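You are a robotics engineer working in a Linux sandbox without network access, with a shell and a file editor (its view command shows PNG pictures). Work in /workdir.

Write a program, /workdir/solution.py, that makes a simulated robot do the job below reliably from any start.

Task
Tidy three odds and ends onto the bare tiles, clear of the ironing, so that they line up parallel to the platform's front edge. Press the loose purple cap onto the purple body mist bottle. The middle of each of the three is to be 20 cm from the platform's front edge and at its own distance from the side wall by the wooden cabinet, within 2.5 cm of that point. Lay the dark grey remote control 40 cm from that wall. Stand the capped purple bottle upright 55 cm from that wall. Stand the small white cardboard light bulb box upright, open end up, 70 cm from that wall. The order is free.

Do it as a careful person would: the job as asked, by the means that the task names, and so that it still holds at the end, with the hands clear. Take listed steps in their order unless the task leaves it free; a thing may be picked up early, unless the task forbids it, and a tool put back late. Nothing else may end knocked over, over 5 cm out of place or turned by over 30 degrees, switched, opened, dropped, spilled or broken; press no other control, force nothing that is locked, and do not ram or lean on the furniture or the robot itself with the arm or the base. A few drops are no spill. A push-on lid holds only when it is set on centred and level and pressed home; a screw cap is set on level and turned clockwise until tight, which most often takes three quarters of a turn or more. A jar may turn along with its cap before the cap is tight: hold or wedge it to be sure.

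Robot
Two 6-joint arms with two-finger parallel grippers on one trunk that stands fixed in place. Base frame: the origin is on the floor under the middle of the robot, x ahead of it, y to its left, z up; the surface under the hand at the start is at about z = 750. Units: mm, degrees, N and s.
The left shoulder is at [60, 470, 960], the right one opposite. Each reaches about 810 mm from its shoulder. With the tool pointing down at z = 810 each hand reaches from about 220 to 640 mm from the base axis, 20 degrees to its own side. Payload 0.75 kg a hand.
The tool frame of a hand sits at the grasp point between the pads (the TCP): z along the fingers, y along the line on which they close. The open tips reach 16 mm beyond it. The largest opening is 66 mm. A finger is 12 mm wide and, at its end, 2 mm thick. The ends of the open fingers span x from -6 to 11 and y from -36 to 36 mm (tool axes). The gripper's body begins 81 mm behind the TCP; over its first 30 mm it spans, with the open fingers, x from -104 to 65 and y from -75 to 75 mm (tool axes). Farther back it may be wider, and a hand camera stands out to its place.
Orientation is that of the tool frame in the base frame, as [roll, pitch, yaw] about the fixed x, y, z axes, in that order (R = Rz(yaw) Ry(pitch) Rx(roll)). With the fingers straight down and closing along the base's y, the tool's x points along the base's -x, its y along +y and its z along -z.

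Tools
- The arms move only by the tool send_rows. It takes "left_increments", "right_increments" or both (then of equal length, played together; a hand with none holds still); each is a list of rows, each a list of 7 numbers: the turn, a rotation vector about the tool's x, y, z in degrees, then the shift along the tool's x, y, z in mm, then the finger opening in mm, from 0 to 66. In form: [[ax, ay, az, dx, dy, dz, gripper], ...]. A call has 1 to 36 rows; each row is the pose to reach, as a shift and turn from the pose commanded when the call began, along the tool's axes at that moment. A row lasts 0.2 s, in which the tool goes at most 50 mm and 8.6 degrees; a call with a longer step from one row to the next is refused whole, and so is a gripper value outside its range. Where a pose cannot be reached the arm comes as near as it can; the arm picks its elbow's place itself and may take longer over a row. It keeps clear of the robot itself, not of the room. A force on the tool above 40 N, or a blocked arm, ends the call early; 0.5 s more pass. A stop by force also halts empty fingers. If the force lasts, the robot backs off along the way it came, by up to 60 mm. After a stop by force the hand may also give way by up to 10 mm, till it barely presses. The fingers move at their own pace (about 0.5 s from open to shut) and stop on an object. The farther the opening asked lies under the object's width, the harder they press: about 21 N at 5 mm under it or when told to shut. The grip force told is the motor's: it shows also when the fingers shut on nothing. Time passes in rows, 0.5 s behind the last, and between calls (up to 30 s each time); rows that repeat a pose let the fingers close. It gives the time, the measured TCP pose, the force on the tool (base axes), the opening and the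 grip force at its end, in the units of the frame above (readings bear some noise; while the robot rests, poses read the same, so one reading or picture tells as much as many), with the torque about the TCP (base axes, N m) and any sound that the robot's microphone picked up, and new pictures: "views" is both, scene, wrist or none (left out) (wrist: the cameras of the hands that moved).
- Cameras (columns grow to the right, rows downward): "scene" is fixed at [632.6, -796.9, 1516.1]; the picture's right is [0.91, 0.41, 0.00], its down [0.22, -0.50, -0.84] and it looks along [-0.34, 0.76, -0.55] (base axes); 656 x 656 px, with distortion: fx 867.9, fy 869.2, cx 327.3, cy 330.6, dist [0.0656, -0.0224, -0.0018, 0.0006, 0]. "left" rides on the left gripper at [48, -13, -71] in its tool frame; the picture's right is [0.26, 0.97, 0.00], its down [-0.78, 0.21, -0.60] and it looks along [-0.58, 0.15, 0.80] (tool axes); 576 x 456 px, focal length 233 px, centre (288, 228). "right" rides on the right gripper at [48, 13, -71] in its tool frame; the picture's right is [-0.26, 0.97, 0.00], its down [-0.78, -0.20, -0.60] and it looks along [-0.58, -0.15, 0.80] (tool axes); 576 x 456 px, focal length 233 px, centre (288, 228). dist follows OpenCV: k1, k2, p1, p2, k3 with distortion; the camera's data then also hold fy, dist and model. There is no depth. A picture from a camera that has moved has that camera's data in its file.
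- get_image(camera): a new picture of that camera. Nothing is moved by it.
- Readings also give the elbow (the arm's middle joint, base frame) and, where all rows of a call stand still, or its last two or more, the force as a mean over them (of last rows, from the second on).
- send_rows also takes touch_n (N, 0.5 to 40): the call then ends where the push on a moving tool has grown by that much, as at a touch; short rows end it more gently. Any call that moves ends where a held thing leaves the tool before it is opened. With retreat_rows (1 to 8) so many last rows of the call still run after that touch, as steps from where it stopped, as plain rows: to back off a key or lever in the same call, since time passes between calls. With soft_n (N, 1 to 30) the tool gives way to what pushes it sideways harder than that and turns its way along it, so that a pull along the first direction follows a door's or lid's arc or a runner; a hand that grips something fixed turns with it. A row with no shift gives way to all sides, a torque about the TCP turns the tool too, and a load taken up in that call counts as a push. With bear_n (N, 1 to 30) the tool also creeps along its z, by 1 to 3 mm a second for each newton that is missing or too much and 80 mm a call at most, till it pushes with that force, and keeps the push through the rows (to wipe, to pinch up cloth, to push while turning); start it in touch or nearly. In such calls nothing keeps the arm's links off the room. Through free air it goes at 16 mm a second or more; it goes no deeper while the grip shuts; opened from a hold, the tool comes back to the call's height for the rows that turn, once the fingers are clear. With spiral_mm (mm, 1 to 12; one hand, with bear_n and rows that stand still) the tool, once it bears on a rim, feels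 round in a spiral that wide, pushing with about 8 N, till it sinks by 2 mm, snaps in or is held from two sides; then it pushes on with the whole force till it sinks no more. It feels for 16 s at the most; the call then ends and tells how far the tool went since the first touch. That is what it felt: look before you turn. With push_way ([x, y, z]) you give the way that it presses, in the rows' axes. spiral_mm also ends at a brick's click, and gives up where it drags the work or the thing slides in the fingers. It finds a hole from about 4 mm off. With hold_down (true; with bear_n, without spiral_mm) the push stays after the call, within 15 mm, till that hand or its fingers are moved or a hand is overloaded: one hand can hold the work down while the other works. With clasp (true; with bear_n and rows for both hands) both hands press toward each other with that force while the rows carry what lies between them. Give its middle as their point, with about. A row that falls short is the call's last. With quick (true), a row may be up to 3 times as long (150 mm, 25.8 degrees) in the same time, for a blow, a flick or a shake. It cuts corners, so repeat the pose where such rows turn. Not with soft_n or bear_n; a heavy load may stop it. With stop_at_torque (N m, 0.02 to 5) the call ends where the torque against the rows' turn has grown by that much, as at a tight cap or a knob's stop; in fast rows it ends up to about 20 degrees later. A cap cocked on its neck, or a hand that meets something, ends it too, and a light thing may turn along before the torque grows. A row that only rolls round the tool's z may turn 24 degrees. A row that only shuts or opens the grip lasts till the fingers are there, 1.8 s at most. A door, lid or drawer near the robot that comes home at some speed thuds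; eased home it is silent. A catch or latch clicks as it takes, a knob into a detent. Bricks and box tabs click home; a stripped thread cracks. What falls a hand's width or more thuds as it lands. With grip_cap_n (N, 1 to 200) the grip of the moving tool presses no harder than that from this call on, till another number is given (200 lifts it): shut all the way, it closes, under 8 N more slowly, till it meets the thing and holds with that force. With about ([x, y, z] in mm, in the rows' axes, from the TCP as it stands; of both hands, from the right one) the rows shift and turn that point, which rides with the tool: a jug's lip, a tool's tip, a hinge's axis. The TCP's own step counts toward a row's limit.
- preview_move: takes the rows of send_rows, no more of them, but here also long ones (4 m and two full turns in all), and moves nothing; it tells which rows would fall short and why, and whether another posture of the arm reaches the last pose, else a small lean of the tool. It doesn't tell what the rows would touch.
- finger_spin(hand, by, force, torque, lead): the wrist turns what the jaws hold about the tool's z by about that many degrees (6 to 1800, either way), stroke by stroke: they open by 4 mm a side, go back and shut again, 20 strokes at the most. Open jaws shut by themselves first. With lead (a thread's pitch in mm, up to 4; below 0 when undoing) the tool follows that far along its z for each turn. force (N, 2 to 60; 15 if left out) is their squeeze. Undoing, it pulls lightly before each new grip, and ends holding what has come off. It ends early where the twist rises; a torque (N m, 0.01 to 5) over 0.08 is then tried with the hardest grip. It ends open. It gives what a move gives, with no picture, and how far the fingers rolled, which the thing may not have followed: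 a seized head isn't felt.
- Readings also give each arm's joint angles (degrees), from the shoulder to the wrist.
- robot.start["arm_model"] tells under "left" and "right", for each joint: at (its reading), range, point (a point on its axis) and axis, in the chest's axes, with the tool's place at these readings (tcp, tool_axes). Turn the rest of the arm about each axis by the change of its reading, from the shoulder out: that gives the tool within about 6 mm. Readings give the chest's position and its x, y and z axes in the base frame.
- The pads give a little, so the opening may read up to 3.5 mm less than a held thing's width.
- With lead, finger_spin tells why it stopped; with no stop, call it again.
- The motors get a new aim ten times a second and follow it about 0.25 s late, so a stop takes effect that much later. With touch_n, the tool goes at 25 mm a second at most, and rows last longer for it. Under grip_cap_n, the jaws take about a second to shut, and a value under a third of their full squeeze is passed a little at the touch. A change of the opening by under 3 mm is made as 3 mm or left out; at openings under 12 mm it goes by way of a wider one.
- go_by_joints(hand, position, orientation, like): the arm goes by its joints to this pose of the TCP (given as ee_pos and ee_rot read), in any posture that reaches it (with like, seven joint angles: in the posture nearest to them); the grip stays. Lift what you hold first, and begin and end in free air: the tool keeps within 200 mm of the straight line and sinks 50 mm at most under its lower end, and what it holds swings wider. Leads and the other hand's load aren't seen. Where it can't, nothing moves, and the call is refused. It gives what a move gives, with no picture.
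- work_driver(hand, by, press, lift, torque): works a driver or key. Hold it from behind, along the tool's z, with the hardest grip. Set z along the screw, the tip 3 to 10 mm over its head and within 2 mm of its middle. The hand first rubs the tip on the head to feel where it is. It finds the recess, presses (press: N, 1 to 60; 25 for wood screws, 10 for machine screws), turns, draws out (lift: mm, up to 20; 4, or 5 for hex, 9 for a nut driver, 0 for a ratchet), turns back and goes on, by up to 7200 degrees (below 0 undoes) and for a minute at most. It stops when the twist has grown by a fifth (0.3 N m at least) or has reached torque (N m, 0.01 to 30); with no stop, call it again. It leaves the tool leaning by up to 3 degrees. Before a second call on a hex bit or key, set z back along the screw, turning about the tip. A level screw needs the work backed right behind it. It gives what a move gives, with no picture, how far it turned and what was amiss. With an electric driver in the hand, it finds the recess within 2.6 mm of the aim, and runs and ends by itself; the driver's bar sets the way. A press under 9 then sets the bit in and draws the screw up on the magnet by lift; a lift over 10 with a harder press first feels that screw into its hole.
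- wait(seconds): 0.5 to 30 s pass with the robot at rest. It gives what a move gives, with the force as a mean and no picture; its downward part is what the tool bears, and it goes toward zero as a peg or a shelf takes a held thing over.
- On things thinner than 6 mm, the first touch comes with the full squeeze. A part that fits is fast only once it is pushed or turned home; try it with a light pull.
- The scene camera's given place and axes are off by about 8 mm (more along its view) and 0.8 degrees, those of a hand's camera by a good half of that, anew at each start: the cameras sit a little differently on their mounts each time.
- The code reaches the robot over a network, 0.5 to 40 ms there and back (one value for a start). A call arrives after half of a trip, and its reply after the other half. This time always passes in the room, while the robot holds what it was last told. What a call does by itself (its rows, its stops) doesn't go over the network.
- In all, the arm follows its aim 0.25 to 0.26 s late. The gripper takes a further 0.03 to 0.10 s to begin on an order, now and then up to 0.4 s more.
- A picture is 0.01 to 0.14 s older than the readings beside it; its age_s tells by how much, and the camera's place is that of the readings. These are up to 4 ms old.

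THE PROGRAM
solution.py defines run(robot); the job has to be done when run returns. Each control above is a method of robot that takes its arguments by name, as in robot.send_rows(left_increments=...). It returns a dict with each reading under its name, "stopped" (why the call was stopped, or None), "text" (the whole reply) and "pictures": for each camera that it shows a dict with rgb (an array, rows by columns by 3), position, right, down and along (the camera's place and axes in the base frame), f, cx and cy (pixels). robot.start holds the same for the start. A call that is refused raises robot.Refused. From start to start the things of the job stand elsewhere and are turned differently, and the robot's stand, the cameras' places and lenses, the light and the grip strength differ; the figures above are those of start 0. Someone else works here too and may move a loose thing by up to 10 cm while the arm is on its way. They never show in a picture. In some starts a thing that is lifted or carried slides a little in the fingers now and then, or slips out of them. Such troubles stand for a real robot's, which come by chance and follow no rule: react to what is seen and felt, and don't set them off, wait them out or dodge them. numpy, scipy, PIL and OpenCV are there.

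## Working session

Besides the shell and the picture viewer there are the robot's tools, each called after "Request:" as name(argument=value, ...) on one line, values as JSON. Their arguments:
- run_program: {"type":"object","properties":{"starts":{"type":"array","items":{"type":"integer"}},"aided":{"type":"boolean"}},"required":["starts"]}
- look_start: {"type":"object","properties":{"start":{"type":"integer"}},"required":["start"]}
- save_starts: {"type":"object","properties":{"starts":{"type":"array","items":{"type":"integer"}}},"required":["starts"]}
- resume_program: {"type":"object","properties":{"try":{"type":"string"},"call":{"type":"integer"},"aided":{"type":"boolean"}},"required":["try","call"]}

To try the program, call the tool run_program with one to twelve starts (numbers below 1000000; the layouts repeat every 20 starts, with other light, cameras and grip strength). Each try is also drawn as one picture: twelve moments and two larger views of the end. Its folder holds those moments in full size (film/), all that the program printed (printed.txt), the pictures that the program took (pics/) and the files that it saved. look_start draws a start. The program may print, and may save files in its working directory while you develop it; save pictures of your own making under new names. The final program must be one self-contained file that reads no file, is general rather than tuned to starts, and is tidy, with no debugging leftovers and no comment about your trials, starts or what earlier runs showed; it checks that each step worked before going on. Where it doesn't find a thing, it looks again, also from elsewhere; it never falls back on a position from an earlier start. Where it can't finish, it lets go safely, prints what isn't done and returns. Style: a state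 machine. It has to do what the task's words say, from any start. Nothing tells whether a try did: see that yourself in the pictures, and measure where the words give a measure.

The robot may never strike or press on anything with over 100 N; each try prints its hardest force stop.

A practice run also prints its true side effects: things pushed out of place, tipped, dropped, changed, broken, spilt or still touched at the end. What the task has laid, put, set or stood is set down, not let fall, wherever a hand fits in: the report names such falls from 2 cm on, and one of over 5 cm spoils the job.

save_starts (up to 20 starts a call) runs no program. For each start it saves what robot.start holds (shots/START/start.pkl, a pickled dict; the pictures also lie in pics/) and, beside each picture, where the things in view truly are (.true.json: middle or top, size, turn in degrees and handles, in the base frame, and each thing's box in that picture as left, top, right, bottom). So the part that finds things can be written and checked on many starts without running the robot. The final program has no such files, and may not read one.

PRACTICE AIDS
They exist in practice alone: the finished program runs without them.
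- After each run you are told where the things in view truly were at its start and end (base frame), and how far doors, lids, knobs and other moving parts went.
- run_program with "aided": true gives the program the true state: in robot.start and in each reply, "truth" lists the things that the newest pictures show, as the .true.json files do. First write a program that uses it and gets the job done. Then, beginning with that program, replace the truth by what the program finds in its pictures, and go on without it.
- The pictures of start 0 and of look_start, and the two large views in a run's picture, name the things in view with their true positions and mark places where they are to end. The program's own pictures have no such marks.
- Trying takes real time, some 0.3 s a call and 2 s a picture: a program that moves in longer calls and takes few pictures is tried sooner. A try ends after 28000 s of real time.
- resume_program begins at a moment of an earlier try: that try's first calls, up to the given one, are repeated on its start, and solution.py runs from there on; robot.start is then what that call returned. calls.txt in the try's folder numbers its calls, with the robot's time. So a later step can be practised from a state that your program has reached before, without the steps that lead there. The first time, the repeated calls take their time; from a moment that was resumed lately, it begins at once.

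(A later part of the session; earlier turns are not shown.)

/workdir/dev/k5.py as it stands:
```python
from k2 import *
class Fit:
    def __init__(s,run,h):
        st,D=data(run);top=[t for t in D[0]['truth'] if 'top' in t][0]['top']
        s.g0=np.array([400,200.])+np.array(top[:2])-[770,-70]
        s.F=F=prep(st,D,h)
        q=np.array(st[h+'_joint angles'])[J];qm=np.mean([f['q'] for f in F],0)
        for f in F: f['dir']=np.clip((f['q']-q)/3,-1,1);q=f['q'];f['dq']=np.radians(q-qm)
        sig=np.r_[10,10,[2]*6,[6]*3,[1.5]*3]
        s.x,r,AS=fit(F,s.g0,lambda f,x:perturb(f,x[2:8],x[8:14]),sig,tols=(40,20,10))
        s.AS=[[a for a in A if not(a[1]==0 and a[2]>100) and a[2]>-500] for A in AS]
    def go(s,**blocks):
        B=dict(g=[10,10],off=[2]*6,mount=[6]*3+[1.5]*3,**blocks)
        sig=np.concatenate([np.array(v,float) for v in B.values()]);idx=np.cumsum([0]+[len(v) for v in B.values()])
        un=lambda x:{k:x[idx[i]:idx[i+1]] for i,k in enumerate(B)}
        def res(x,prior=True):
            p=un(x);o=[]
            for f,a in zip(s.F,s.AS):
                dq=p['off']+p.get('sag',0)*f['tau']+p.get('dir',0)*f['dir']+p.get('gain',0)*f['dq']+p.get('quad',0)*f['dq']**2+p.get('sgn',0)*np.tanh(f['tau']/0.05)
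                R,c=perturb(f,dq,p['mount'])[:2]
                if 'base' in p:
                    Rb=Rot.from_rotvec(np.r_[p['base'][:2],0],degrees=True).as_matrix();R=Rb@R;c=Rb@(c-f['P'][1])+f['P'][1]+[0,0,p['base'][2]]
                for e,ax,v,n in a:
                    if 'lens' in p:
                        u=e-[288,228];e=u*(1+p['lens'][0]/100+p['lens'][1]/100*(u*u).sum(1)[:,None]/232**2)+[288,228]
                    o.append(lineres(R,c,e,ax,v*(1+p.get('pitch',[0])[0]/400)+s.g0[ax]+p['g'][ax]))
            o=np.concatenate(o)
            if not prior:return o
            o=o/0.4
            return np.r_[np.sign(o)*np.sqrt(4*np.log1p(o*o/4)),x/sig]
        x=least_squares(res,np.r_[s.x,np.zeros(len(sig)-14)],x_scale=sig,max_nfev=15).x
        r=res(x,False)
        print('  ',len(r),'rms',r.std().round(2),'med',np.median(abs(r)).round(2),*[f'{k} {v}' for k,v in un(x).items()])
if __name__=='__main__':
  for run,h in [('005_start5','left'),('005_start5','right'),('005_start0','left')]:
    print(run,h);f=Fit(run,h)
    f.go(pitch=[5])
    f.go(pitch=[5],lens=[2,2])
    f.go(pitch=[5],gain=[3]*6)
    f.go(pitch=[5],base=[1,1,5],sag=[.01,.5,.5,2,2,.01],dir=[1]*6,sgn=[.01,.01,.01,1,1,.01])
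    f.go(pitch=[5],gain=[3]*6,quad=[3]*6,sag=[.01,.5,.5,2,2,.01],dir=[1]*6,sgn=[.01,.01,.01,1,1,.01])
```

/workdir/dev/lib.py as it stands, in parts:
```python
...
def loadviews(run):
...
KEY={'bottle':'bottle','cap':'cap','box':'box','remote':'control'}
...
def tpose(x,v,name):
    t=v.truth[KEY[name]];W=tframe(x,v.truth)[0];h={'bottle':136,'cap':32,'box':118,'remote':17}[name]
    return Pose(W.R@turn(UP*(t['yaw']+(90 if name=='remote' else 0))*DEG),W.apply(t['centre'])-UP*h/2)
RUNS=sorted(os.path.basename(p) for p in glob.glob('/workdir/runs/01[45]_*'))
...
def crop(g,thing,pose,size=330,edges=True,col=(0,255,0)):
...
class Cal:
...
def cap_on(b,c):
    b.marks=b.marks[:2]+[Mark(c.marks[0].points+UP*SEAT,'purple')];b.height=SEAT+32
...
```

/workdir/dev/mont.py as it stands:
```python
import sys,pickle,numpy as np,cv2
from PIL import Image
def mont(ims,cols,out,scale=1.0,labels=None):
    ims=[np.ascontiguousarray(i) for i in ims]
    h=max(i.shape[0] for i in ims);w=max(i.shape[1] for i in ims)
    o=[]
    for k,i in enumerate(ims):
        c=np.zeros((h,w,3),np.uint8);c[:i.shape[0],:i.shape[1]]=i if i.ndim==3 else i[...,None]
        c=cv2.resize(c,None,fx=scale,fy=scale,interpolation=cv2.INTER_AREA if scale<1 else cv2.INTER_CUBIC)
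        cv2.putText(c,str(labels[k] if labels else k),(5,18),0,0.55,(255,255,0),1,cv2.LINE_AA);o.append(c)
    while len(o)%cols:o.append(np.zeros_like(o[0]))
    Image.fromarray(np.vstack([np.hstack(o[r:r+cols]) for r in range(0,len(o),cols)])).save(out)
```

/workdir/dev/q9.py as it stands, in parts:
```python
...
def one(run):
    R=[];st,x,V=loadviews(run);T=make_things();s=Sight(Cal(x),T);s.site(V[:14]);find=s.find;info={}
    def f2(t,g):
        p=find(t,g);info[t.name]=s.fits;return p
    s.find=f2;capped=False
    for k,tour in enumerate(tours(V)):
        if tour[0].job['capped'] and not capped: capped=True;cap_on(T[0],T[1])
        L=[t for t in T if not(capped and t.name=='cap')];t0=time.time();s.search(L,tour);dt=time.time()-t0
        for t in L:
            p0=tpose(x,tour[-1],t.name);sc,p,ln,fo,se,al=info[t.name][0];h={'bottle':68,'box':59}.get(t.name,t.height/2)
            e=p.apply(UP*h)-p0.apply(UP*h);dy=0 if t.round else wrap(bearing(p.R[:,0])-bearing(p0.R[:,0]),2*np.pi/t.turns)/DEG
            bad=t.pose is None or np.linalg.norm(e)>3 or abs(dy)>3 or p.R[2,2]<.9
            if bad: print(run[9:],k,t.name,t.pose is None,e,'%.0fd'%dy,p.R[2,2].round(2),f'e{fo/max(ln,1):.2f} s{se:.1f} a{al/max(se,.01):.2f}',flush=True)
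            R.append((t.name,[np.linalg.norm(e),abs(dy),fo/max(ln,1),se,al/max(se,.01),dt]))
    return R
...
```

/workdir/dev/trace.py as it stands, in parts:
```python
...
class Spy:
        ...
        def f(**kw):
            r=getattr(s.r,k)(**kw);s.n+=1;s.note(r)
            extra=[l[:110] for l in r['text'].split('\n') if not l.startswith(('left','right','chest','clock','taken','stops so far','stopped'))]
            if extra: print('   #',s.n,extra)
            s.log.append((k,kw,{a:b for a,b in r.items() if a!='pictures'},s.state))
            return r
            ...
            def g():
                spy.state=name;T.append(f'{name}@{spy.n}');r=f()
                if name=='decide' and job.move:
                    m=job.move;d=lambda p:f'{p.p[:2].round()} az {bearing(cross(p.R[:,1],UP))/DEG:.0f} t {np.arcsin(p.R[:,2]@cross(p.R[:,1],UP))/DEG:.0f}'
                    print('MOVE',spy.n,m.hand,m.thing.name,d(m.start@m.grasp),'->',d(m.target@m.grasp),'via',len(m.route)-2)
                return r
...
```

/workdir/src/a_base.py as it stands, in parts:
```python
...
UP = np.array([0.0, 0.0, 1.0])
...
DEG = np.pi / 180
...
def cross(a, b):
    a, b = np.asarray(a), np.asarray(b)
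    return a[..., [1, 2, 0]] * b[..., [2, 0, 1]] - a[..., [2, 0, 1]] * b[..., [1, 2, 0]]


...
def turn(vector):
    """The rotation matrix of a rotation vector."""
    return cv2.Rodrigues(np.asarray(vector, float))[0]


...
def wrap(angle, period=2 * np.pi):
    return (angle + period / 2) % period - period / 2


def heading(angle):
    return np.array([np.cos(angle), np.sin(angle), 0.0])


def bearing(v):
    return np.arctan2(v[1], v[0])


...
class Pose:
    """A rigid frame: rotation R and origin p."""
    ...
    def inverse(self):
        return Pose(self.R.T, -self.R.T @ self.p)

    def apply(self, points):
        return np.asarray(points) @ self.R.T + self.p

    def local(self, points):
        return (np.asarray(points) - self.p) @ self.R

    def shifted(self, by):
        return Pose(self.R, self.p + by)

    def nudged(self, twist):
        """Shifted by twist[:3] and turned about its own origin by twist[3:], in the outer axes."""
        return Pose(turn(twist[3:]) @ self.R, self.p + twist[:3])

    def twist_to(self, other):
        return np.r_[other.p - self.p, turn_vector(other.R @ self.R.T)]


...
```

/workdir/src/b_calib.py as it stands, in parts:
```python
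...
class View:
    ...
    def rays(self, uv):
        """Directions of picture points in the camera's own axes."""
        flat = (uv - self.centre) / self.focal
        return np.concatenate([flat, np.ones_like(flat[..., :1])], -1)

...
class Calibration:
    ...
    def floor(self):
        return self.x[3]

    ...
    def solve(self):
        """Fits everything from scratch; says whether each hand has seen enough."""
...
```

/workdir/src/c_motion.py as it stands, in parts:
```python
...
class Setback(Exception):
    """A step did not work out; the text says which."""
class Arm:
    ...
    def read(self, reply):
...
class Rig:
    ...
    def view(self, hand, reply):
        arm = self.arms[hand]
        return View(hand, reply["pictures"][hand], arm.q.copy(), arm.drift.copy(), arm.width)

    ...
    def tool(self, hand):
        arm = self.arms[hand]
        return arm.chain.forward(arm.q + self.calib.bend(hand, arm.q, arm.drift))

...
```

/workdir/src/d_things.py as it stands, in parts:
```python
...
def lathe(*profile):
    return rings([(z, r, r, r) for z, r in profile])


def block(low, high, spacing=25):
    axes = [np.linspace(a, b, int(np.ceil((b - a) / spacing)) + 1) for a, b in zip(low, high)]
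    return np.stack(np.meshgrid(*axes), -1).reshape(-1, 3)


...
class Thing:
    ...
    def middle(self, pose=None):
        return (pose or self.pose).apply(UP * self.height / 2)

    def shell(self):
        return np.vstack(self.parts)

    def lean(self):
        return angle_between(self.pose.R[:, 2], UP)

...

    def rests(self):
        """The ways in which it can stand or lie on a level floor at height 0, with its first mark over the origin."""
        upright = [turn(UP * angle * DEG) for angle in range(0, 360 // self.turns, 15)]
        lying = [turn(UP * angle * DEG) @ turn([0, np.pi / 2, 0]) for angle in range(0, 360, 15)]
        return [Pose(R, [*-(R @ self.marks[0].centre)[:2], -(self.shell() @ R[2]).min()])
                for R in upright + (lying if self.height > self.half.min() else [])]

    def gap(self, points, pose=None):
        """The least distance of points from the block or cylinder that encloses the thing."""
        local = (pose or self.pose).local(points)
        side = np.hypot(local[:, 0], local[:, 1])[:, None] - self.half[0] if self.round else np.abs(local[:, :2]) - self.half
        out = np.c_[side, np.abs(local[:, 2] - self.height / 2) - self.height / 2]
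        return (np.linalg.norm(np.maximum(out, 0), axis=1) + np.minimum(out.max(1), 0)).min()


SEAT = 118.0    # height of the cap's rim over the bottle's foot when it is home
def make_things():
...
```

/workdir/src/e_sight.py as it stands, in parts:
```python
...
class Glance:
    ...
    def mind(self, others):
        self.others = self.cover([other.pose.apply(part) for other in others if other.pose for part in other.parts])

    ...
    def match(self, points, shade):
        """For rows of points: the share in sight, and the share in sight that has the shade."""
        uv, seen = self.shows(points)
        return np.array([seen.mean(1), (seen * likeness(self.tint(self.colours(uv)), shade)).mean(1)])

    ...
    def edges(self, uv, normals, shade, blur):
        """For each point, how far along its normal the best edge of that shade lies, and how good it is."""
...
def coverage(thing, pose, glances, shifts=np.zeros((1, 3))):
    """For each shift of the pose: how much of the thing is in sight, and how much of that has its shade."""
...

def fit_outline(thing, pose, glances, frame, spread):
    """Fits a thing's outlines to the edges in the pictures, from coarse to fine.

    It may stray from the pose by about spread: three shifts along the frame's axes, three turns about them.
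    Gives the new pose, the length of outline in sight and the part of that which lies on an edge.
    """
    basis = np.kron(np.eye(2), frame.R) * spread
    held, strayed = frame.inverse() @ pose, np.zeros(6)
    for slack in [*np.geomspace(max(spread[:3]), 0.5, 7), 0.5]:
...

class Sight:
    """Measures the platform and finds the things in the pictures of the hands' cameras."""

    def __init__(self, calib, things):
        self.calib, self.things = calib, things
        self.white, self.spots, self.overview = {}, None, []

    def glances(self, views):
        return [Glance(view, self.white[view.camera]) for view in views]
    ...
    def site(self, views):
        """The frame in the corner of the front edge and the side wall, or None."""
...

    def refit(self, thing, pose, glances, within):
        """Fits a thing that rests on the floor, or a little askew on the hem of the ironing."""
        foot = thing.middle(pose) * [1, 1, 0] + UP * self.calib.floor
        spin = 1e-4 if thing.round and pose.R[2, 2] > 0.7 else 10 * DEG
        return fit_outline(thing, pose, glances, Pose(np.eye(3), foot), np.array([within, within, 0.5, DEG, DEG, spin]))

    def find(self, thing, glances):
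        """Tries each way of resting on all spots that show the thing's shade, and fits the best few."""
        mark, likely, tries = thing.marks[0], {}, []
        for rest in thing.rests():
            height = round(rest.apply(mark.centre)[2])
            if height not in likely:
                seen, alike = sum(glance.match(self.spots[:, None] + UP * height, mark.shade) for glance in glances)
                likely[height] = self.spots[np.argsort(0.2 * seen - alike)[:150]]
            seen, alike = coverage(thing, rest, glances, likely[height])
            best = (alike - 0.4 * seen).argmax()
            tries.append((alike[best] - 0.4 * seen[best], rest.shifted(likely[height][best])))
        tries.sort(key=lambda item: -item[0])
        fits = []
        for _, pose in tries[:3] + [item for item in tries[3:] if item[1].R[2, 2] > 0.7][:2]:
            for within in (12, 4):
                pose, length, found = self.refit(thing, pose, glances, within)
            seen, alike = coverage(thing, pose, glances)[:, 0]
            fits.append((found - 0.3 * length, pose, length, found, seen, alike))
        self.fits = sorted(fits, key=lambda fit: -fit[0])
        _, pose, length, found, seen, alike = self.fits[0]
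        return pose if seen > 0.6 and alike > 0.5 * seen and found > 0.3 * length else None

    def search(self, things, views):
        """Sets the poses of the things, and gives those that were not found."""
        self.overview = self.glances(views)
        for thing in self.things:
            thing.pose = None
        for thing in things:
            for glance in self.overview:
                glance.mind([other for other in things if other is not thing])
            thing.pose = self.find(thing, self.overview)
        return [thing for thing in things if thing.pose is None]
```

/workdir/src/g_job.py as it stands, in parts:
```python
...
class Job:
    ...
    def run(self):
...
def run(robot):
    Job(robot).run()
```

```bash
cd /workdir; cat >> src/e_sight.py <<'EOF'

    def confirm(self, thing, views, within):
        """Measures a resting thing anew in close pictures; the last one must show it near where it was."""
        glances = self.glances(views)
        for glance in glances:
            glance.mind([other for other in self.things if other is not thing])
        shifts = block((-48, -48, 0), (48, 48, 0), 6)
        seen, alike = coverage(thing, thing.pose, glances, shifts)
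        pose = thing.pose.shifted(shifts[(alike - 0.4 * seen - (np.linalg.norm(shifts, axis=1) / 100) ** 2).argmax()])
        if np.linalg.norm(pose.p - thing.pose.p) < 1.5 * within:
            pose = thing.pose
        for slack in (within, 3):
            pose, length, found = self.refit(thing, pose, glances, slack)
        seen, alike = coverage(thing, pose, glances[-1:])[:, 0]
        self.last = seen, alike, length, found
        if np.linalg.norm(thing.middle(pose) - thing.middle()) > within or alike < 0.4 * seen or found < 0.25 * length:
            raise Setback(f"the {thing.name} is not where it was")
        thing.pose = pose

    def in_hand(self, thing, view, grasp):
        """The grasp as a picture shows it: a held thing may have slid and swung between the pads."""
        glances = self.glances([view])
        glances[0].mind([other for other in self.things if other is not thing])
        fits = [fit_outline(thing, view.tool @ grasp.inverse(), glances, view.tool,
                            np.array([slide, 0.5, slide, 0.5 * DEG, swing * DEG, 0.5 * DEG]))
                for slide, swing in ((1.5, 1.5), (6, 6))]
        self.last = fits
        (kept, _, few), (slid, _, many) = fits
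        return (slid if many > 1.15 * few + 5 else kept).inverse() @ view.tool

    def bare(self, spot, radius):
        """Whether the last search saw nothing but tiles round a spot, where it saw the floor at all."""
        disc = spot + np.vstack([lathe((0, share * radius)) for share in (0.2, 0.45, 0.7, 1)])
        seen, alike = sum(glance.match(disc[:, None], "white") for glance in self.overview)
        return (seen > 0).mean() > 0.6 and (alike < 0.3 * seen).mean() < 0.015
EOF
cd dev; cat > q10.py <<'EOF'
from lib import *
from multiprocessing import Pool
def one(run):
    rng=np.random.default_rng(1);R=[];M=[];st,x,V=loadviews(run);T=make_things();s=Sight(Cal(x),T);s.site(V[:14]);capped=False;views=[];N={t.name:t for t in T}
    for i,v in enumerate(V):
        if v.tag not in('approach','press'): views=[];continue
        if v.job['capped'] and not capped: capped=True;cap_on(T[0],T[1])
        t=N[v.job['thing']] if v.tag=='approach' else T[0]
        for o in T:
            if o is not t or not views: o.pose=v.job['poses'][o.name] and Pose(*v.job['poses'][o.name])
        if v.tag=='press': T[1].pose=v.tool@Pose(*v.job['grasp']).inverse()
        p0=tpose(x,v,t.name);h={'bottle':68,'box':59}.get(t.name,t.height/2)
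        moved=np.linalg.norm(t.pose.p-p0.p)>15
        if not views: t.pose=t.pose.nudged(np.r_[rng.normal(0,1.5,2),0,0,0,rng.normal(0,2*DEG)])
        views.append(v);within=15 if v.tag=='press' else (15,8,6)[len(views)-1];keep=t.pose
        for _ in range(4):
            d=heading(rng.uniform(0,7))*rng.uniform(25,100);t.pose=keep.shifted(d)
            if len(views)==1 and not moved:
                try: s.confirm(t,views,within);print('MISSED',run[9:],i,t.name,d,np.array(s.last),t.pose.p-p0.p)
                except Setback: pass
        t.pose=keep
        try: s.confirm(t,views,within);ok=True
        except Setback: ok=False
        se,al,ln,fo=s.last
        if ok==moved: print('WRONG',run[9:],i,t.name,len(views),moved,np.array([se,al/max(se,.01),ln,fo/max(ln,1)]).round(2).tolist(),flush=True)
        if ok:
            e=t.pose.apply(UP*h)-p0.apply(UP*h) if v.tag!='press' else t.pose.apply(UP*SEAT)-p0.apply(UP*SEAT);dy=0 if t.round else wrap(bearing(t.pose.R[:,0])-bearing(p0.R[:,0]),2*np.pi/t.turns)/DEG
            ac=v.tool.R[:,1];R.append((f'{t.name} {v.tag} {len(views)}',[cross(ac,UP)@e,ac@e,e[2],dy,t.lean()/DEG,se,al/max(se,.01),fo/max(ln,1)]))
    return R
if __name__=='__main__':
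    cv2.setNumThreads(1)
    R=sum(Pool(2).map(one,RUNS,1),[]);np.set_printoptions(precision=2)
    for n in sorted({k for k,r in R}):
        a=np.array([r for k,r in R if k==n]);print(f'{n:18s}',len(a),'mean',a.mean(0)[:5],'sd',a.std(0)[:4],'max',np.abs(a).max(0)[:5],'min',a.min(0)[5:])
EOF
export OMP_NUM_THREADS=1; python q10.py
```

```text
MISSED 21 36 bottle [ 41.9 -19.4   0. ] [  0.7   0.7 189.1  50.4] [ 38.9 -19.4  -0.5]
WRONG 21 45 box 2 True [1.62, 0.41, 321.13, 0.27]
MISSED 34 36 bottle [ 41.9 -19.4   0. ] [  0.7   0.6 173.9  46.3] [ 44.  -18.5  -0.1]
MISSED 25 86 remote [26.2  1.4  0. ] [  1.    0.7 378.3 127.8] [24.2  1.3 -0.1]
MISSED 29 36 bottle [ 41.9 -19.4   0. ] [  0.6   0.6 161.3  47.3] [ 35.2 -11.1   0.2]
bottle approach 1  15 mean [0.47 0.06 0.   0.   1.54] sd [1.09 0.47 0.55 0.  ] max [2.12 0.95 1.28 0.   3.25] min [1.45 0.76 0.48]
bottle approach 2  15 mean [1.13 0.19 0.34 0.   2.48] sd [1.03 0.41 0.47 0.  ] max [2.73 0.84 1.16 0.   5.53] min [1.04 0.76 0.46]
bottle approach 3  15 mean [2.01 0.12 0.52 0.   3.53] sd [0.96 0.43 0.5  0.  ] max [3.98 0.9  1.22 0.   5.85] min [1.42 0.69 0.43]
bottle press 1     14 mean [-0.45  0.23  0.13  0.    0.6 ] sd [0.3  0.45 0.28 0.  ] max [0.86 1.38 0.66 0.   2.14] min [1.09 0.71 0.45]
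bottle press 2     14 mean [-0.64  0.24  0.22  0.    1.74] sd [0.24 0.43 0.31 0.  ] max [1.09 1.37 0.88 0.   3.29] min [0.99 0.64 0.39]
box approach 1     18 mean [ 0.91  0.37 -0.24 -0.09  0.9 ] sd [1.03 0.66 0.3  0.62] max [3.41 1.59 1.09 1.38 1.76] min [1.62 0.62 0.74]
box approach 2     15 mean [-1.82  5.32 -0.2  -0.59  1.11] sd [10.86 17.58  0.49  3.42] max [42.31 71.07  1.13 13.17  1.88] min [1.56 0.41 0.27]
box approach 3     14 mean [0.58 0.63 0.4  0.57 1.09] sd [0.93 0.5  0.64 0.57] max [2.03 1.42 1.26 1.44 2.06] min [0.56 0.76 0.77]
cap approach 1     14 mean [ 0.31 -0.04 -0.12  0.    0.16] sd [0.47 0.65 0.32 0.  ] max [1.49 1.76 0.6  0.   0.32] min [1.   0.68 0.81]
cap approach 2     14 mean [ 0.29  0.12 -0.11  0.    0.34] sd [0.31 0.32 0.24 0.  ] max [0.91 0.77 0.47 0.   0.88] min [0.9  0.92 0.68]
cap approach 3     14 mean [0.14 0.13 0.08 0.   0.42] sd [0.31 0.22 0.22 0.  ] max [0.81 0.77 0.57 0.   0.85] min [0.9  0.95 0.59]
remote approach 1  18 mean [ 0.79  0.67 -0.57 -0.    0.86] sd [0.42 1.51 0.3  0.26] max [1.44 6.75 1.17 0.88 1.26] min [1.   0.73 0.54]
remote approach 2  17 mean [ 0.92  0.5  -1.18 -0.08  1.23] sd [0.38 0.47 0.7  0.25] max [1.42 1.8  1.84 0.69 1.98] min [0.71 0.65 0.49]
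remote approach 3  17 mean [ 0.91  0.61 -1.3  -0.1   1.58] sd [0.33 0.44 0.89 0.18] max [1.29 1.67 2.38 0.48 2.25] min [0.71 0.8  0.53]
```

```bash
cd /workdir; python - <<'EOF'
s=open('/workdir/src/d_things.py').read()
a=s.index('    def rests(self):');b=s.index('    def gap(')
s=s[:a]+'''    def rests(self):
        """The ways in which it can stand or lie on a floor at height 0, with its first mark over the origin."""
        spins = [turn(UP * angle * DEG) for angle in range(0, 360, 15)]
        lying = [spin @ turn([0, np.pi / 2, 0]) for spin in spins] if self.height > self.half.min() else []
        return [self.level(Pose(R, -R @ self.marks[0].centre), 0) for R in spins[:24 // self.turns] + lying]

    def level(self, pose, floor):
        """The nearest pose in which it stands or lies flat on the floor."""
        ups = np.array([UP, -UP] + [heading(2 * np.pi * k / self.turns) for k in range(self.turns)])
        R = turn(cross(pose.R @ ups[(ups @ pose.R[2]).argmax()], UP)) @ pose.R
        return Pose(R, [*(self.middle(pose) - R[:, 2] * self.height / 2)[:2], floor - (self.shell() @ R[2]).min()])

'''+s[b:]
open('/workdir/src/d_things.py','w').write(s)
s=open('/workdir/src/e_sight.py').read()
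a=s.index('def fit_outline');b=s.index('class Sight')
s=s[:a]+'''class Fit:
    """A thing's outlines fitted to the edges in some pictures, from coarse to fine.

    The thing may stray from the pose by about spread: three shifts along the frame's axes, three turns about them.
    """

    def __init__(self, thing, pose, glances, frame, spread):
        self.thing, self.glances, self.pose, self.pivot = thing, glances, pose, frame.p
        self.basis = np.kron(np.eye(2), frame.R) * spread
        strayed = np.zeros(6)
        for slack in [*np.geomspace(max(spread[:3]), 0.5, 7), 0.5]:
            info, pull = self.measure(slack)
            strayed += np.linalg.solve(np.eye(6) + info, pull - strayed)
            moved = frame.nudged(self.basis @ strayed)
            self.pose, self.pivot = moved @ frame.inverse() @ pose, moved.p
        self.merit = self.found.sum() - 0.3 * self.length.sum()

    def measure(self, slack):
        """The normal equations of the edges, and for each picture the length of outline in sight and found."""
        info, pull = np.zeros((6, 6)), np.zeros(6)
        self.length, self.found = np.zeros((2, len(self.glances)))
        for k, glance in enumerate(self.glances):
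            view = glance.view
            for mark in self.thing.marks:
                outline = glance.outline(self.thing, mark, self.pose)
                if outline is None:
                    continue
                points, uv, normals, spacing = outline
                zoom = view.focal[0] / view.pose.local(points)[:, 2]
                blur = np.hypot(1.2, np.hypot(slack, mark.rough) * zoom)
                offsets, worth = glance.edges(uv, normals, mark.shade, blur)
                by_shift = np.c_[normals, -(normals * view.rays(uv)[:, :2]).sum(1)] @ view.pose.R.T * zoom[:, None]
                jac = np.c_[by_shift, cross(points - self.pivot, by_shift)] @ self.basis
                weight = worth * spacing / zoom / 5 / blur ** 2
                info += jac.T @ (jac * weight[:, None])
                pull += jac.T @ (offsets * weight)
                if mark.shade != "white":
                    self.length[k] += (spacing / zoom).sum()
                    self.found[k] += (spacing / zoom * worth).sum()
        return info, pull

    def convincing(self, which=slice(None), least=0.6):
        """Whether those pictures show enough of the thing, in its shade and with its edges."""
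        seen, alike = coverage(self.thing, self.pose, self.glances[which])[:, 0]
        self.last = seen, alike, self.length[which].sum(), self.found[which].sum()
        return seen >= least and alike >= 0.45 * seen and self.found[which].sum() >= 0.3 * self.length[which].sum()


'''+s[b:]
a=s.index('    def refit(');b=s.index('    def find(')
s=s[:a]+'''    def refit(self, thing, pose, glances, within):
        """Fits a thing that rests on the tiles, or a little askew on the hem of the ironing."""
        for slack in (within, 4):
            pose = thing.level(pose, self.calib.floor)
            foot = thing.middle(pose) * [1, 1, 0] + UP * self.calib.floor
            spin = 1e-4 if thing.round and abs(pose.R[2, 2]) > 0.7 else 10 * DEG
            fit = Fit(thing, pose, glances, Pose(np.eye(3), foot), [slack, slack, 0.5, 0.7 * DEG, 0.7 * DEG, spin])
            pose = fit.pose
        return fit

'''+s[b:]
a=s.index("        fits = []\n");b=s.index('    def search(')
s=s[:a]+'''        tries = tries[:3] + [item for item in tries[3:] if item[1].R[2, 2] > 0.7][:2]
        self.fit = fit = max((self.refit(thing, pose, glances, 12) for _, pose in tries), key=lambda fit: fit.merit)
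        return fit.pose if fit.convincing() else None

'''+s[b:]
a=s.index("        pose = thing.pose.shifted(shifts[");b=s.index('    def bare(')
s=s[:a]+'''        poses = [thing.pose, thing.pose.shifted(shifts[(alike - 0.4 * seen).argmax()])]
        self.fit = fit = max((self.refit(thing, pose, glances, within) for pose in poses), key=lambda fit: fit.merit)
        if not fit.convincing(slice(-1, None), 0) or np.linalg.norm(thing.middle(fit.pose) - thing.middle()) > within:
            raise Setback(f"the {thing.name} is not where it was")
        thing.pose = fit.pose

    def in_hand(self, thing, view, grasp):
        """The grasp as a picture shows it: a held thing may have slid and swung between the pads."""
        glances = self.glances([view])
        glances[0].mind([other for other in self.things if other is not thing])
        kept, slid = (Fit(thing, view.tool @ grasp.inverse(), glances, view.tool,
                          [slide, 0.5, slide, 0.5 * DEG, swing * DEG, 0.5 * DEG]) for slide, swing in ((1.5, 1), (6, 6)))
        self.fits = kept, slid
        return (slid if slid.found > 1.15 * kept.found + 5 else kept).pose.inverse() @ view.tool

'''+s[b:]
open('/workdir/src/e_sight.py','w').write(s)
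s=open('/workdir/dev/q10.py').read()
s=s.replace('s.last','s.fit.last');open('/workdir/dev/q10.py','w').write(s)
s=open('/workdir/dev/q9.py').read()
s=s.replace('info[t.name]=s.fits','info[t.name]=s.fit').replace('sc,p,ln,fo,se,al=info[t.name][0]','p=info[t.name].pose;se,al,ln,fo=info[t.name].last');open('/workdir/dev/q9.py','w').write(s)
EOF
cd dev; export OMP_NUM_THREADS=1; python q10.py
```

```text
WRONG 21 16 bottle 3 False [1.47, 0.7, 353.76, 0.28]
bottle approach 1  15 mean [-0.18 -0.18 -0.19  0.    0.45] sd [0.86 0.8  0.38 0.  ] max [2.   2.32 1.06 0.   0.9 ] min [1.45 0.75 0.42]
bottle approach 2  15 mean [-0.21  0.03 -0.03  0.    0.67] sd [0.78 0.67 0.41 0.  ] max [1.92 1.86 1.07 0.   1.37] min [1.04 0.75 0.42]
bottle approach 3  14 mean [-0.02  0.23  0.08  0.    0.89] sd [0.58 0.34 0.49 0.  ] max [1.51 0.85 0.86 0.   2.6 ] min [1.42 0.63 0.31]
bottle press 1     14 mean [-0.41  0.23  0.09  0.    0.17] sd [0.31 0.45 0.09 0.  ] max [0.86 1.34 0.22 0.   0.3 ] min [1.09 0.7  0.45]
bottle press 2     14 mean [-0.48  0.23  0.02  0.    0.43] sd [0.28 0.42 0.09 0.  ] max [0.94 1.27 0.21 0.   1.89] min [0.99 0.62 0.38]
box approach 1     18 mean [ 0.71  0.21 -0.1  -0.26  0.43] sd [0.7  0.72 0.12 0.61] max [2.38 1.82 0.36 1.54 1.01] min [1.62 0.61 0.74]
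box approach 2     14 mean [ 0.75  0.32 -0.03  0.02  0.5 ] sd [0.62 0.57 0.24 0.52] max [2.23 1.43 0.44 0.97 1.15] min [1.56 0.68 0.76]
box approach 3     14 mean [0.44 0.35 0.34 0.34 0.44] sd [0.53 0.6  0.41 0.55] max [1.26 1.39 1.02 1.26 0.91] min [0.56 0.78 0.  ]
cap approach 1     14 mean [ 0.25 -0.04 -0.04  0.    0.05] sd [0.54 0.64 0.05 0.  ] max [1.72 1.76 0.15 0.   0.11] min [1.   0.68 0.81]
cap approach 2     14 mean [ 0.24  0.11 -0.05  0.    0.11] sd [0.29 0.33 0.11 0.  ] max [0.84 0.76 0.23 0.   0.3 ] min [0.9  0.93 0.6 ]
cap approach 3     14 mean [0.15 0.13 0.06 0.   0.12] sd [0.29 0.23 0.16 0.  ] max [0.79 0.77 0.4  0.   0.34] min [0.9  0.96 0.38]
remote approach 1  18 mean [ 0.71  0.68 -0.78 -0.01  0.24] sd [0.33 1.52 0.08 0.25] max [1.23 6.8  0.89 0.83 0.39] min [1.   0.72 0.54]
remote approach 2  17 mean [ 0.84  0.5  -1.04 -0.11  0.41] sd [0.32 0.54 0.29 0.29] max [1.29 2.15 1.31 0.8  0.74] min [0.71 0.65 0.55]
remote approach 3  17 mean [ 0.92  0.57 -1.07 -0.08  0.46] sd [0.3  0.44 0.36 0.2 ] max [1.34 1.7  1.51 0.5  0.89] min [0.71 0.8  0.55]
```

```bash
cd /workdir; python - <<'EOF'
s=open('/workdir/src/e_sight.py').read()
s=s.replace('''    def convincing(self, which=slice(None), least=0.6):''','''    def convincing(self, which=slice(None), least=0.6, edges=0.33):''').replace(">= 0.3 * self.length[which].sum()",">= edges * self.length[which].sum()").replace("fit.convincing(slice(-1, None), 0)","fit.convincing(slice(-1, None), 0, 0.2)")
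open('/workdir/src/e_sight.py','w').write(s)
EOF
cd dev; cat > q11.py <<'EOF'
from lib import *
from multiprocessing import Pool
def one(run):
    rng=np.random.default_rng(1);R=[];st,x,V=loadviews(run);T=make_things();s=Sight(Cal(x),T);s.site(V[:14]);capped=False;grasp=None;N={t.name:t for t in T}
    for i,v in enumerate(V):
        if not v.job or not v.job['holding']: grasp=None;continue
        if v.job['capped'] and not capped: capped=True;cap_on(T[0],T[1])
        t=N[v.job['thing']]
        for o in T: o.pose=v.job['poses'][o.name] and Pose(*v.job['poses'][o.name])
        if grasp is None: grasp=Pose(*v.job['grasp'])
        if KEY[t.name] not in v.fresh: continue
        if 'top' in v.truth[KEY[t.name]] or (t.name=='bottle' and capped): continue
        c0=v.tool.local(tpose(x,v,t.name).apply(UP*{'bottle':68,'box':59}.get(t.name,t.height/2)));h={'bottle':68,'box':59}.get(t.name,t.height/2)
        grasp=s.in_hand(t,v,grasp);f=s.fits;P=grasp.inverse();e=P.apply(UP*h)-c0;W=v.tool@P
        lean=np.arcsin(W.R[:,2]@cross(v.tool.R[:,1],UP))/DEG;tl=v.truth[KEY[t.name]]['tilt']
        R.append((t.name+' '+('grip' if v.tag=='grip' else 'later'),[*e,abs(lean)-tl,f[0].found[0]/max(f[0].length[0],1),f[0].length[0]]))
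        if np.linalg.norm(e)>3 or abs(abs(lean)-tl)>4: print(run[9:],i,t.name,v.tag,e,'lean %.0f'%lean,tl,[int(a.found[0]) for a in f],int(f[0].length[0]))
        for k in range(2):
            d=rng.normal(size=2);d=d/np.linalg.norm(d)*rng.uniform(2,10);g2=(P.shifted([d[0],0,d[1]])).inverse()
            if k: g2=(Pose(turn([0,rng.choice([-1,1])*rng.uniform(4,12)*DEG,0]),[0,0,0])@P).inverse()
            Q=s.in_hand(t,v,g2).inverse();R.append((t.name+(' turn' if k else ' slide'),[*(Q.apply(UP*h)-P.apply(UP*h)),P.twist_to(Q)[4]/DEG,s.fits[1].found[0]/max(s.fits[1].length[0],1),0]))
    return R
if __name__=='__main__':
    cv2.setNumThreads(1)
    R=sum(Pool(2).map(one,RUNS,1),[]);np.set_printoptions(precision=2)
    for n in sorted({k for k,r in R}):
        a=np.array([r for k,r in R if k==n]);print(f'{n:14s}',len(a),'mean',a.mean(0)[:4],'sd',a.std(0)[:4],'max',np.abs(a).max(0)[:4],'min',a.min(0)[4:])
EOF
export OMP_NUM_THREADS=1; python q11.py
```

```text
2 72 remote set_down [-2.4  0.1  2.2] lean -0 0 [183, 183] 307
23 17 bottle grip [0.3 0.3 3.1] lean -0 3 [93, 107] 353
23 18 bottle grip [-0.3  0.6  3.8] lean -0 3 [107, 127] 352
23 65 remote set_down [-2.8 -0.2  2.8] lean -0 0 [183, 188] 315
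29 35 cap carry [-1.7  2.2  2.2] lean -2 1 [82, 82] 138
29 36 cap press [-1.8  2.3  2.5] lean -2 1 [85, 84] 138
29 37 cap press [-1.9  1.2  3.1] lean -2 0 [79, 78] 128
31 18 bottle grip [ -4.5  -0.  -16. ] lean 0 0 [57, 56] 346
31 19 bottle carry [ -4.6  -0.2 -16.1] lean -1 0 [65, 69] 346
31 20 bottle carry [ -4.3   0.3 -16.2] lean -1 1 [70, 61] 344
31 21 bottle set_down [ -3.9   0.2 -15.4] lean -1 1 [66, 68] 343
31 70 remote grip [-1.9  2.2  2.7] lean -1 0 [253, 254] 311
31 71 remote carry [0.6 2.6 1.8] lean 1 2 [254, 249] 313
34 36 cap press [-2.   1.2  2.6] lean -2 0 [92, 95] 145
34 37 cap press [-1.8  1.9  3.1] lean -2 0 [81, 82] 131
34 47 box grip [ 1.8 -0.1  3.1] lean 1 0 [0, 0] 0
34 48 box grip [ 1.6 -0.5  3.3] lean 2 1 [0, 0] 0
34 49 box carry [ 2.3 -0.3  3.2] lean 2 1 [0, 0] 0
34 50 box set_down [2.  0.3 3. ] lean 2 0 [0, 0] 0
34 60 remote grip [-2.1  0.3  2.2] lean 0 0 [199, 202] 308
34 64 remote set_down [-3.   0.   2.4] lean -0 0 [222, 224] 306
21 17 bottle grip [-3.3 -0.1  0.5] lean -5 3 [66, 93] 355
21 18 bottle grip [-3.5 -0.5  0.4] lean -5 2 [137, 130] 351
21 19 bottle carry [-4.  -0.9  0.3] lean -5 3 [129, 132] 351
21 20 bottle carry [-3.5 -1.   0.8] lean -6 3 [132, 133] 351
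21 21 bottle set_down [-3.5 -1.   1.1] lean -5 2 [128, 128] 353
21 81 remote grip [-5.2  0.6  0.1] lean 4 2 [124, 200] 307
21 82 remote carry [-4.3  0.2  0.6] lean 4 2 [259, 264] 307
21 83 remote carry [-3.9  0.6  1.5] lean 3 2 [236, 243] 283
21 84 remote set_down [-5.1  0.8  1.3] lean 2 0 [192, 195] 307
27 47 box grip [1.7 0.3 3.6] lean 0 0 [0, 2] 0
27 48 box grip [0.4 0.6 4.2] lean -0 0 [1, 0] 121
27 49 box carry [0.6 0.7 4.5] lean 0 0 [1, 0] 121
27 50 box set_down [2.2 1.2 3.8] lean 1 0 [0, 0] 0
33 61 box carry [-3.1 -0.6  0.7] lean -1 0 [125, 125] 130
33 62 box carry [-12.1  -0.2 -23.3] lean -1 0 [12, 0] 111
33 63 box carry [-10.9   0.9 -22.3] lean -1 1 [13, 0] 97
33 64 box set_down [-11.2   1.1 -21.3] lean -2 0 [17, 0] 97
33 75 remote grip [-2.1  1.5  1.7] lean 0 0 [251, 256] 311
bottle grip    28 mean [-0.53  0.29 -0.17 -0.32] sd [1.21 0.52 3.21 1.14] max [ 4.49  1.1  15.98  2.87] min [  0.17 312.71]
bottle later   37 mean [-0.74 -0.05 -1.19  0.19] sd [1.49 0.56 4.42 0.92] max [ 4.6   1.27 16.19  2.69] min [  0.19 343.62]
bottle slide   65 mean [ 0.11 -0.05  1.81 -1.18] sd [2.21 0.14 3.67 1.83] max [ 6.66  0.56 16.27  7.45] min [0.18 0.  ]
bottle turn    65 mean [-2.1  -0.13  0.9  -4.16] sd [1.55 0.29 1.36 3.34] max [ 4.79  0.62  6.75 13.46] min [0.16 0.  ]
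box grip       28 mean [-0.16  0.06  0.43  0.24] sd [0.95 0.73 1.57 0.27] max [2.43 1.71 4.24 0.87] min [0. 0.]
box later      40 mean [-1.36  0.14 -1.74  0.34] sd [3.1  0.59 6.05 0.64] max [12.09  1.49 23.29  2.  ] min [0. 0.]
box slide      68 mean [ 0.29 -0.02  0.33 -0.06] sd [1.06 0.06 2.72 0.69] max [4.07 0.21 7.55 4.98] min [0. 0.]
box turn       68 mean [-1.01 -0.07  0.15 -0.53] sd [2.04 0.16 1.29 5.22] max [ 5.54  0.48  5.96 11.25] min [0. 0.]
cap grip       28 mean [-0.66 -0.01  1.04  0.37] sd [0.56 0.59 0.47 0.46] max [1.57 1.41 2.18 1.07] min [  0.4  108.85]
cap later      70 mean [-0.92  0.58  1.44  1.34] sd [0.62 0.84 0.8  0.86] max [2.03 2.3  3.1  3.31] min [  0.2  107.86]
cap slide      98 mean [ 0.03  0.06  0.22 -1.43] sd [0.54 0.14 0.59 1.29] max [4.04 0.41 3.35 4.2 ] min [0.41 0.  ]
cap turn       98 mean [ 0.49  0.12  0.44 -5.59] sd [0.54 0.2  0.73 5.1 ] max [ 1.7   0.61  2.17 10.6 ] min [0.43 0.  ]
remote grip    33 mean [-1.32  0.85  0.92  0.34] sd [0.87 0.62 0.75 0.41] max [5.19 2.19 2.67 2.43] min [  0.41 307.69]
remote later   44 mean [-1.37  0.51  1.18  0.1 ] sd [1.14 0.6  0.57 0.58] max [5.11 2.64 2.79 1.83] min [  0.54 274.87]
remote slide   77 mean [-0.94  0.   -0.3   0.57] sd [2.26 0.12 1.17 0.74] max [6.8  0.46 2.88 2.71] min [0.52 0.  ]
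remote turn    77 mean [1.67 0.07 0.27 0.05] sd [3.4  0.08 1.41 3.29] max [13.46  0.31  4.6  13.05] min [0.44 0.  ]
```

```bash
cd /workdir/dev; cat > q12.py <<'EOF'
from lib import *
ims=[];lab=[]
for run,idx in (('015_start29',[32,36]),('015_start34',[37]),('015_start31',[17,18]),('015_start33',[61,62]),('015_start34',[48])):
    st,x,V=loadviews(run);T=make_things();s=Sight(Cal(x),T);s.site(V[:14]);N={t.name:t for t in T}
    for i in idx:
        v=V[i];t=N[v.job['thing']]
        for o in T: o.pose=v.job['poses'][o.name] and Pose(*v.job['poses'][o.name])
        g0=Pose(*v.job['grasp']);g=g0
        for _ in range(3): g=s.in_hand(t,v,g)
        print(run,i,v.truth[KEY[t.name]],v.tool.p,v.opening,g0.p,g.p)
        ims.append(crop(s.fits[0].glances[0],t,v.tool@g.inverse(),400));lab.append(f'{run[9:]} {i}')
mont(ims,4,'../tmp/a.png',1,lab)
EOF
python q12.py
```

```text
015_start29 32 {'name': 'body mist cap', 'centre': [319.0, 1.0, 788.0], 'size': [43.0, 43.0, 32.0], 'yaw': -90.0, 'tilt': 0, 'foot_top_z': [772.0, 804.0]} [317.4   5.4 790.3] 39.6 [-0.8  0.  20.8] [-1.5  0.  20.3]
015_start29 36 {'name': 'body mist cap', 'centre': [413.0, 176.0, 936.0], 'size': [43.0, 43.0, 32.0], 'yaw': -60.0, 'tilt': 1, 'foot_top_z': [920.0, 952.0]} [410.8 182.6 937.1] 39.6 [ 0.   1.9 20.1] [-0.6  0.9 19.3]
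015_start34 37 {'name': 'body mist cap', 'centre': [460.0, 130.0, 916.0], 'size': [43.0, 43.0, 32.0], 'yaw': -90.0, 'tilt': 0, 'foot_top_z': [900.0, 932.0]} [456.3 132.6 918.3] 39.1 [-0.6  0.2 20.4] [-2.4 -0.4 21.4]
015_start31 17 {'name': 'body mist bottle', 'centre': [394.0, 1.0, 818.0], 'size': [43.0, 43.0, 136.0], 'yaw': 40.0, 'tilt': 0, 'foot_top_z': [750.0, 886.0]} [397.4  -3.1 835.8] 42.2 [ 0.5  0.  85.5] [ 0.5  0.1 84.2]
015_start31 18 {'name': 'body mist bottle', 'centre': [393.0, 3.0, 819.0], 'size': [43.0, 43.0, 136.0], 'yaw': 42.0, 'tilt': 0, 'foot_top_z': [750.0, 887.0]} [396.5  -2.6 853.9] 42.2 [-0.2  1.4 83.6] [-0.7  1.1 85.5]
015_start33 61 {'name': 'light bulb box', 'centre': [410.0, -176.0, 832.0], 'size': [62.0, 62.0, 118.0], 'yaw': -114.0, 'tilt': 0, 'foot_top_z': [773.0, 891.0]} [ 406.8 -175.7  855.3] 60.2 [-0.2 -0.1 81.4] [-0.4  0.3 81.1]
015_start33 62 {'name': 'light bulb box', 'centre': [409.0, -75.0, 809.0], 'size': [62.0, 62.0, 118.0], 'yaw': -102.0, 'tilt': 0, 'foot_top_z': [750.0, 868.0]} [406.  -72.6 855. ] 60.2 [-0.2 -0.1 81.4] [ 2.7  0.6 76. ]
015_start34 48 {'name': 'light bulb box', 'centre': [475.0, -132.0, 827.0], 'size': [62.0, 62.0, 118.0], 'yaw': -6.0, 'tilt': 1, 'foot_top_z': [768.0, 887.0]} [ 471.5 -129.   844.6] 60.2 [ 1.2  0.  77.2] [ 0.6  0.1 81.7]
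```

View /workdir/tmp/a.png

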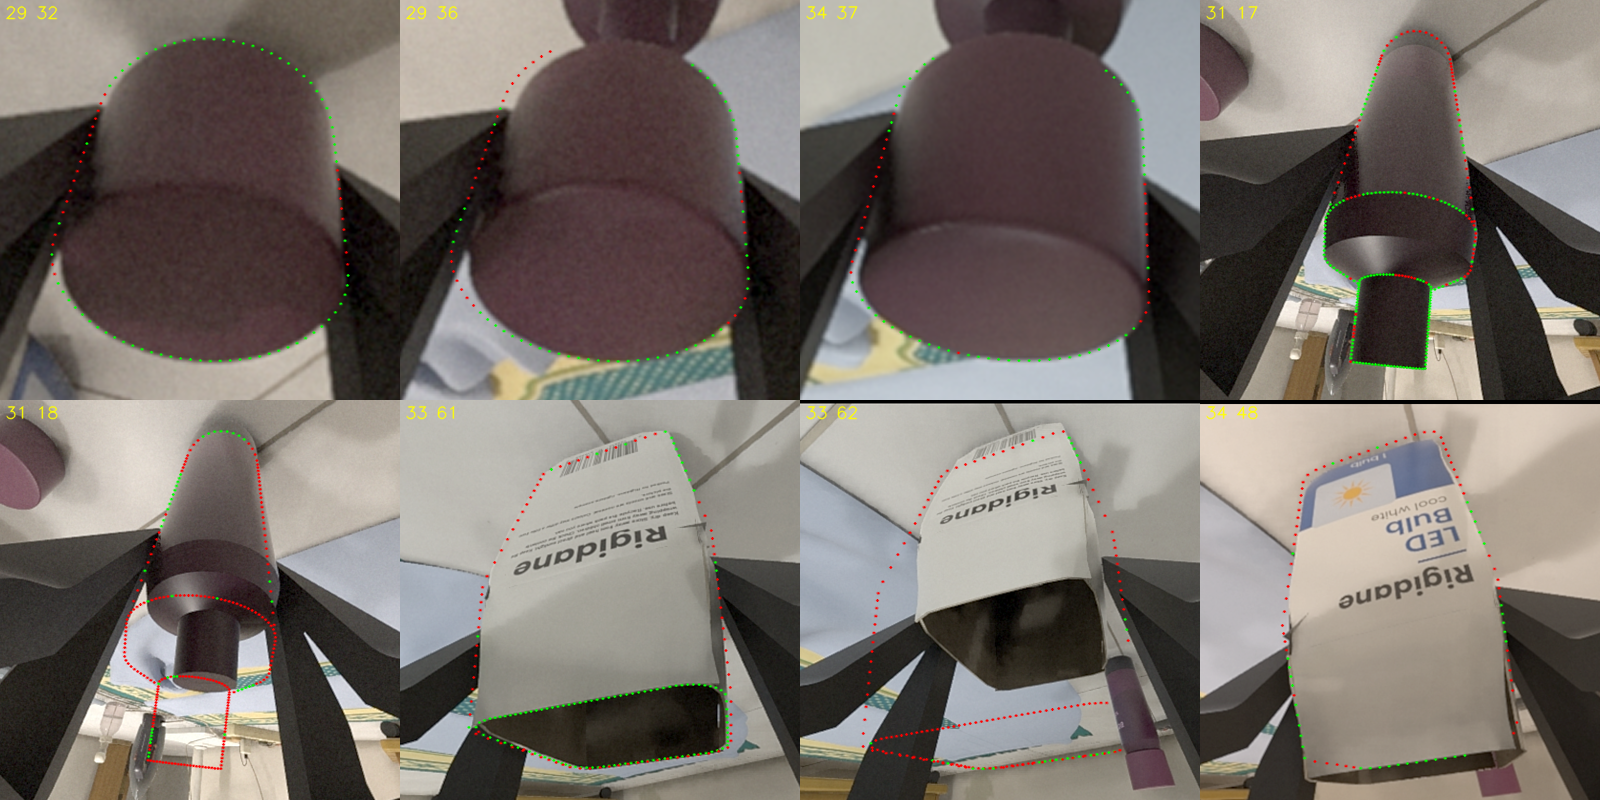

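```bash
cd /workdir/dev; cat > q13.py <<'EOF'
from lib import *
np.set_printoptions(precision=2)
for run in RUNS:
    st,x,V=loadviews(run);T=make_things();s=Sight(Cal(x),T);s.site(V[:14]);t=T[1]
    I=[i for i,v in enumerate(V) if v.job and v.job['holding'] and v.job['thing']=='cap' and v.tag in('grip','carry')][:3]
    pre=V[I[0]-1];t.pose=Pose(*pre.job['poses']['cap']);base=t.marks[0].points.copy()
    f=s.refit(t,t.pose,s.glances([pre]),3);P0=V[I[0]].tool.inverse()@f.pose
    out=[]
    for i in I[:2]:
        v=V[i];g=s.glances([v]);P=Pose(Pose(*v.job['grasp']).inverse().R,P0.p*[1,0,1]);res=[]
        for b in np.arange(19,22.1,.25):
          for a in np.arange(21,23.6,.5):
            t.marks[0].points=base*[a/21.5,b/21.5,1]
            F=Fit(t,v.tool@P,g,v.tool,[.7,1,.5,.3*DEG,.3*DEG,.3*DEG]);res.append((F.found[0]/F.length[0],a,b,*(v.tool.local(F.pose.p)-P.p)))
        out.append(np.array(max(res)))
    print(run[9:],V[I[0]].opening,*out,flush=True)
EOF
timeout 570 python q13.py
```

```text
0 38.6 [ 0.59 21.5  20.25  0.38  0.17  0.03] [ 0.75 21.5  20.    0.46  0.13 -0.1 ]
2 39.7 [ 0.56 21.5  20.5  -0.22  0.12  0.05] [ 0.74 21.5  20.25 -0.19  0.02 -0.04]
21 38.9 [ 0.52 21.5  20.25 -0.17 -0.08 -0.02] [ 0.72 21.5  20.5  -0.3   0.1   0.14]
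23 39.4 [ 0.52 22.   20.   -0.07 -0.02  0.05] [ 0.71 21.5  20.25  0.25  0.09 -0.12]
24 38.6 [ 0.65 21.5  20.25 -0.4   0.18  0.05] [ 0.79 21.5  20.25 -0.46  0.13  0.11]
25 39.0 [ 0.57 21.5  20.5  -0.32  0.07 -0.15] [ 0.7  22.   20.5  -0.72  0.1   0.17]
26 39.8 [ 0.63 21.   20.25 -1.13  0.02 -0.38] [ 0.71 21.   19.75 -1.07 -0.27 -0.54]
27 38.9 [ 0.53 22.   20.25 -1.03  0.15 -0.02] [ 0.69 21.5  20.   -0.73  0.07 -0.4 ]
28 39.6 [ 0.69 22.   20.5  -0.74  0.15  0.06] [ 0.82 22.   20.5  -0.8   0.08  0.08]
29 39.4 [ 0.53 22.   20.5  -0.09  0.2  -0.06] [ 0.7  22.   20.25 -0.17  0.17 -0.12]
30 39.1 [ 0.55 21.5  20.25 -0.18 -0.06 -0.02] [ 0.74 21.5  20.25 -0.13  0.03 -0.04]
31 38.8 [ 0.55 21.   20.   -0.08  0.15 -0.3 ] [ 0.72 21.5  20.25 -0.24  0.12 -0.1 ]
33 39.2 [ 0.56 21.5  20.25 -0.24 -0.04 -0.04] [ 0.71 21.5  20.25 -0.29 -0.01 -0.03]
34 39.1 [ 0.57 21.5  20.   -0.09  0.03 -0.1 ] [ 0.71 21.5  20.   -0.01  0.15 -0.15]
```

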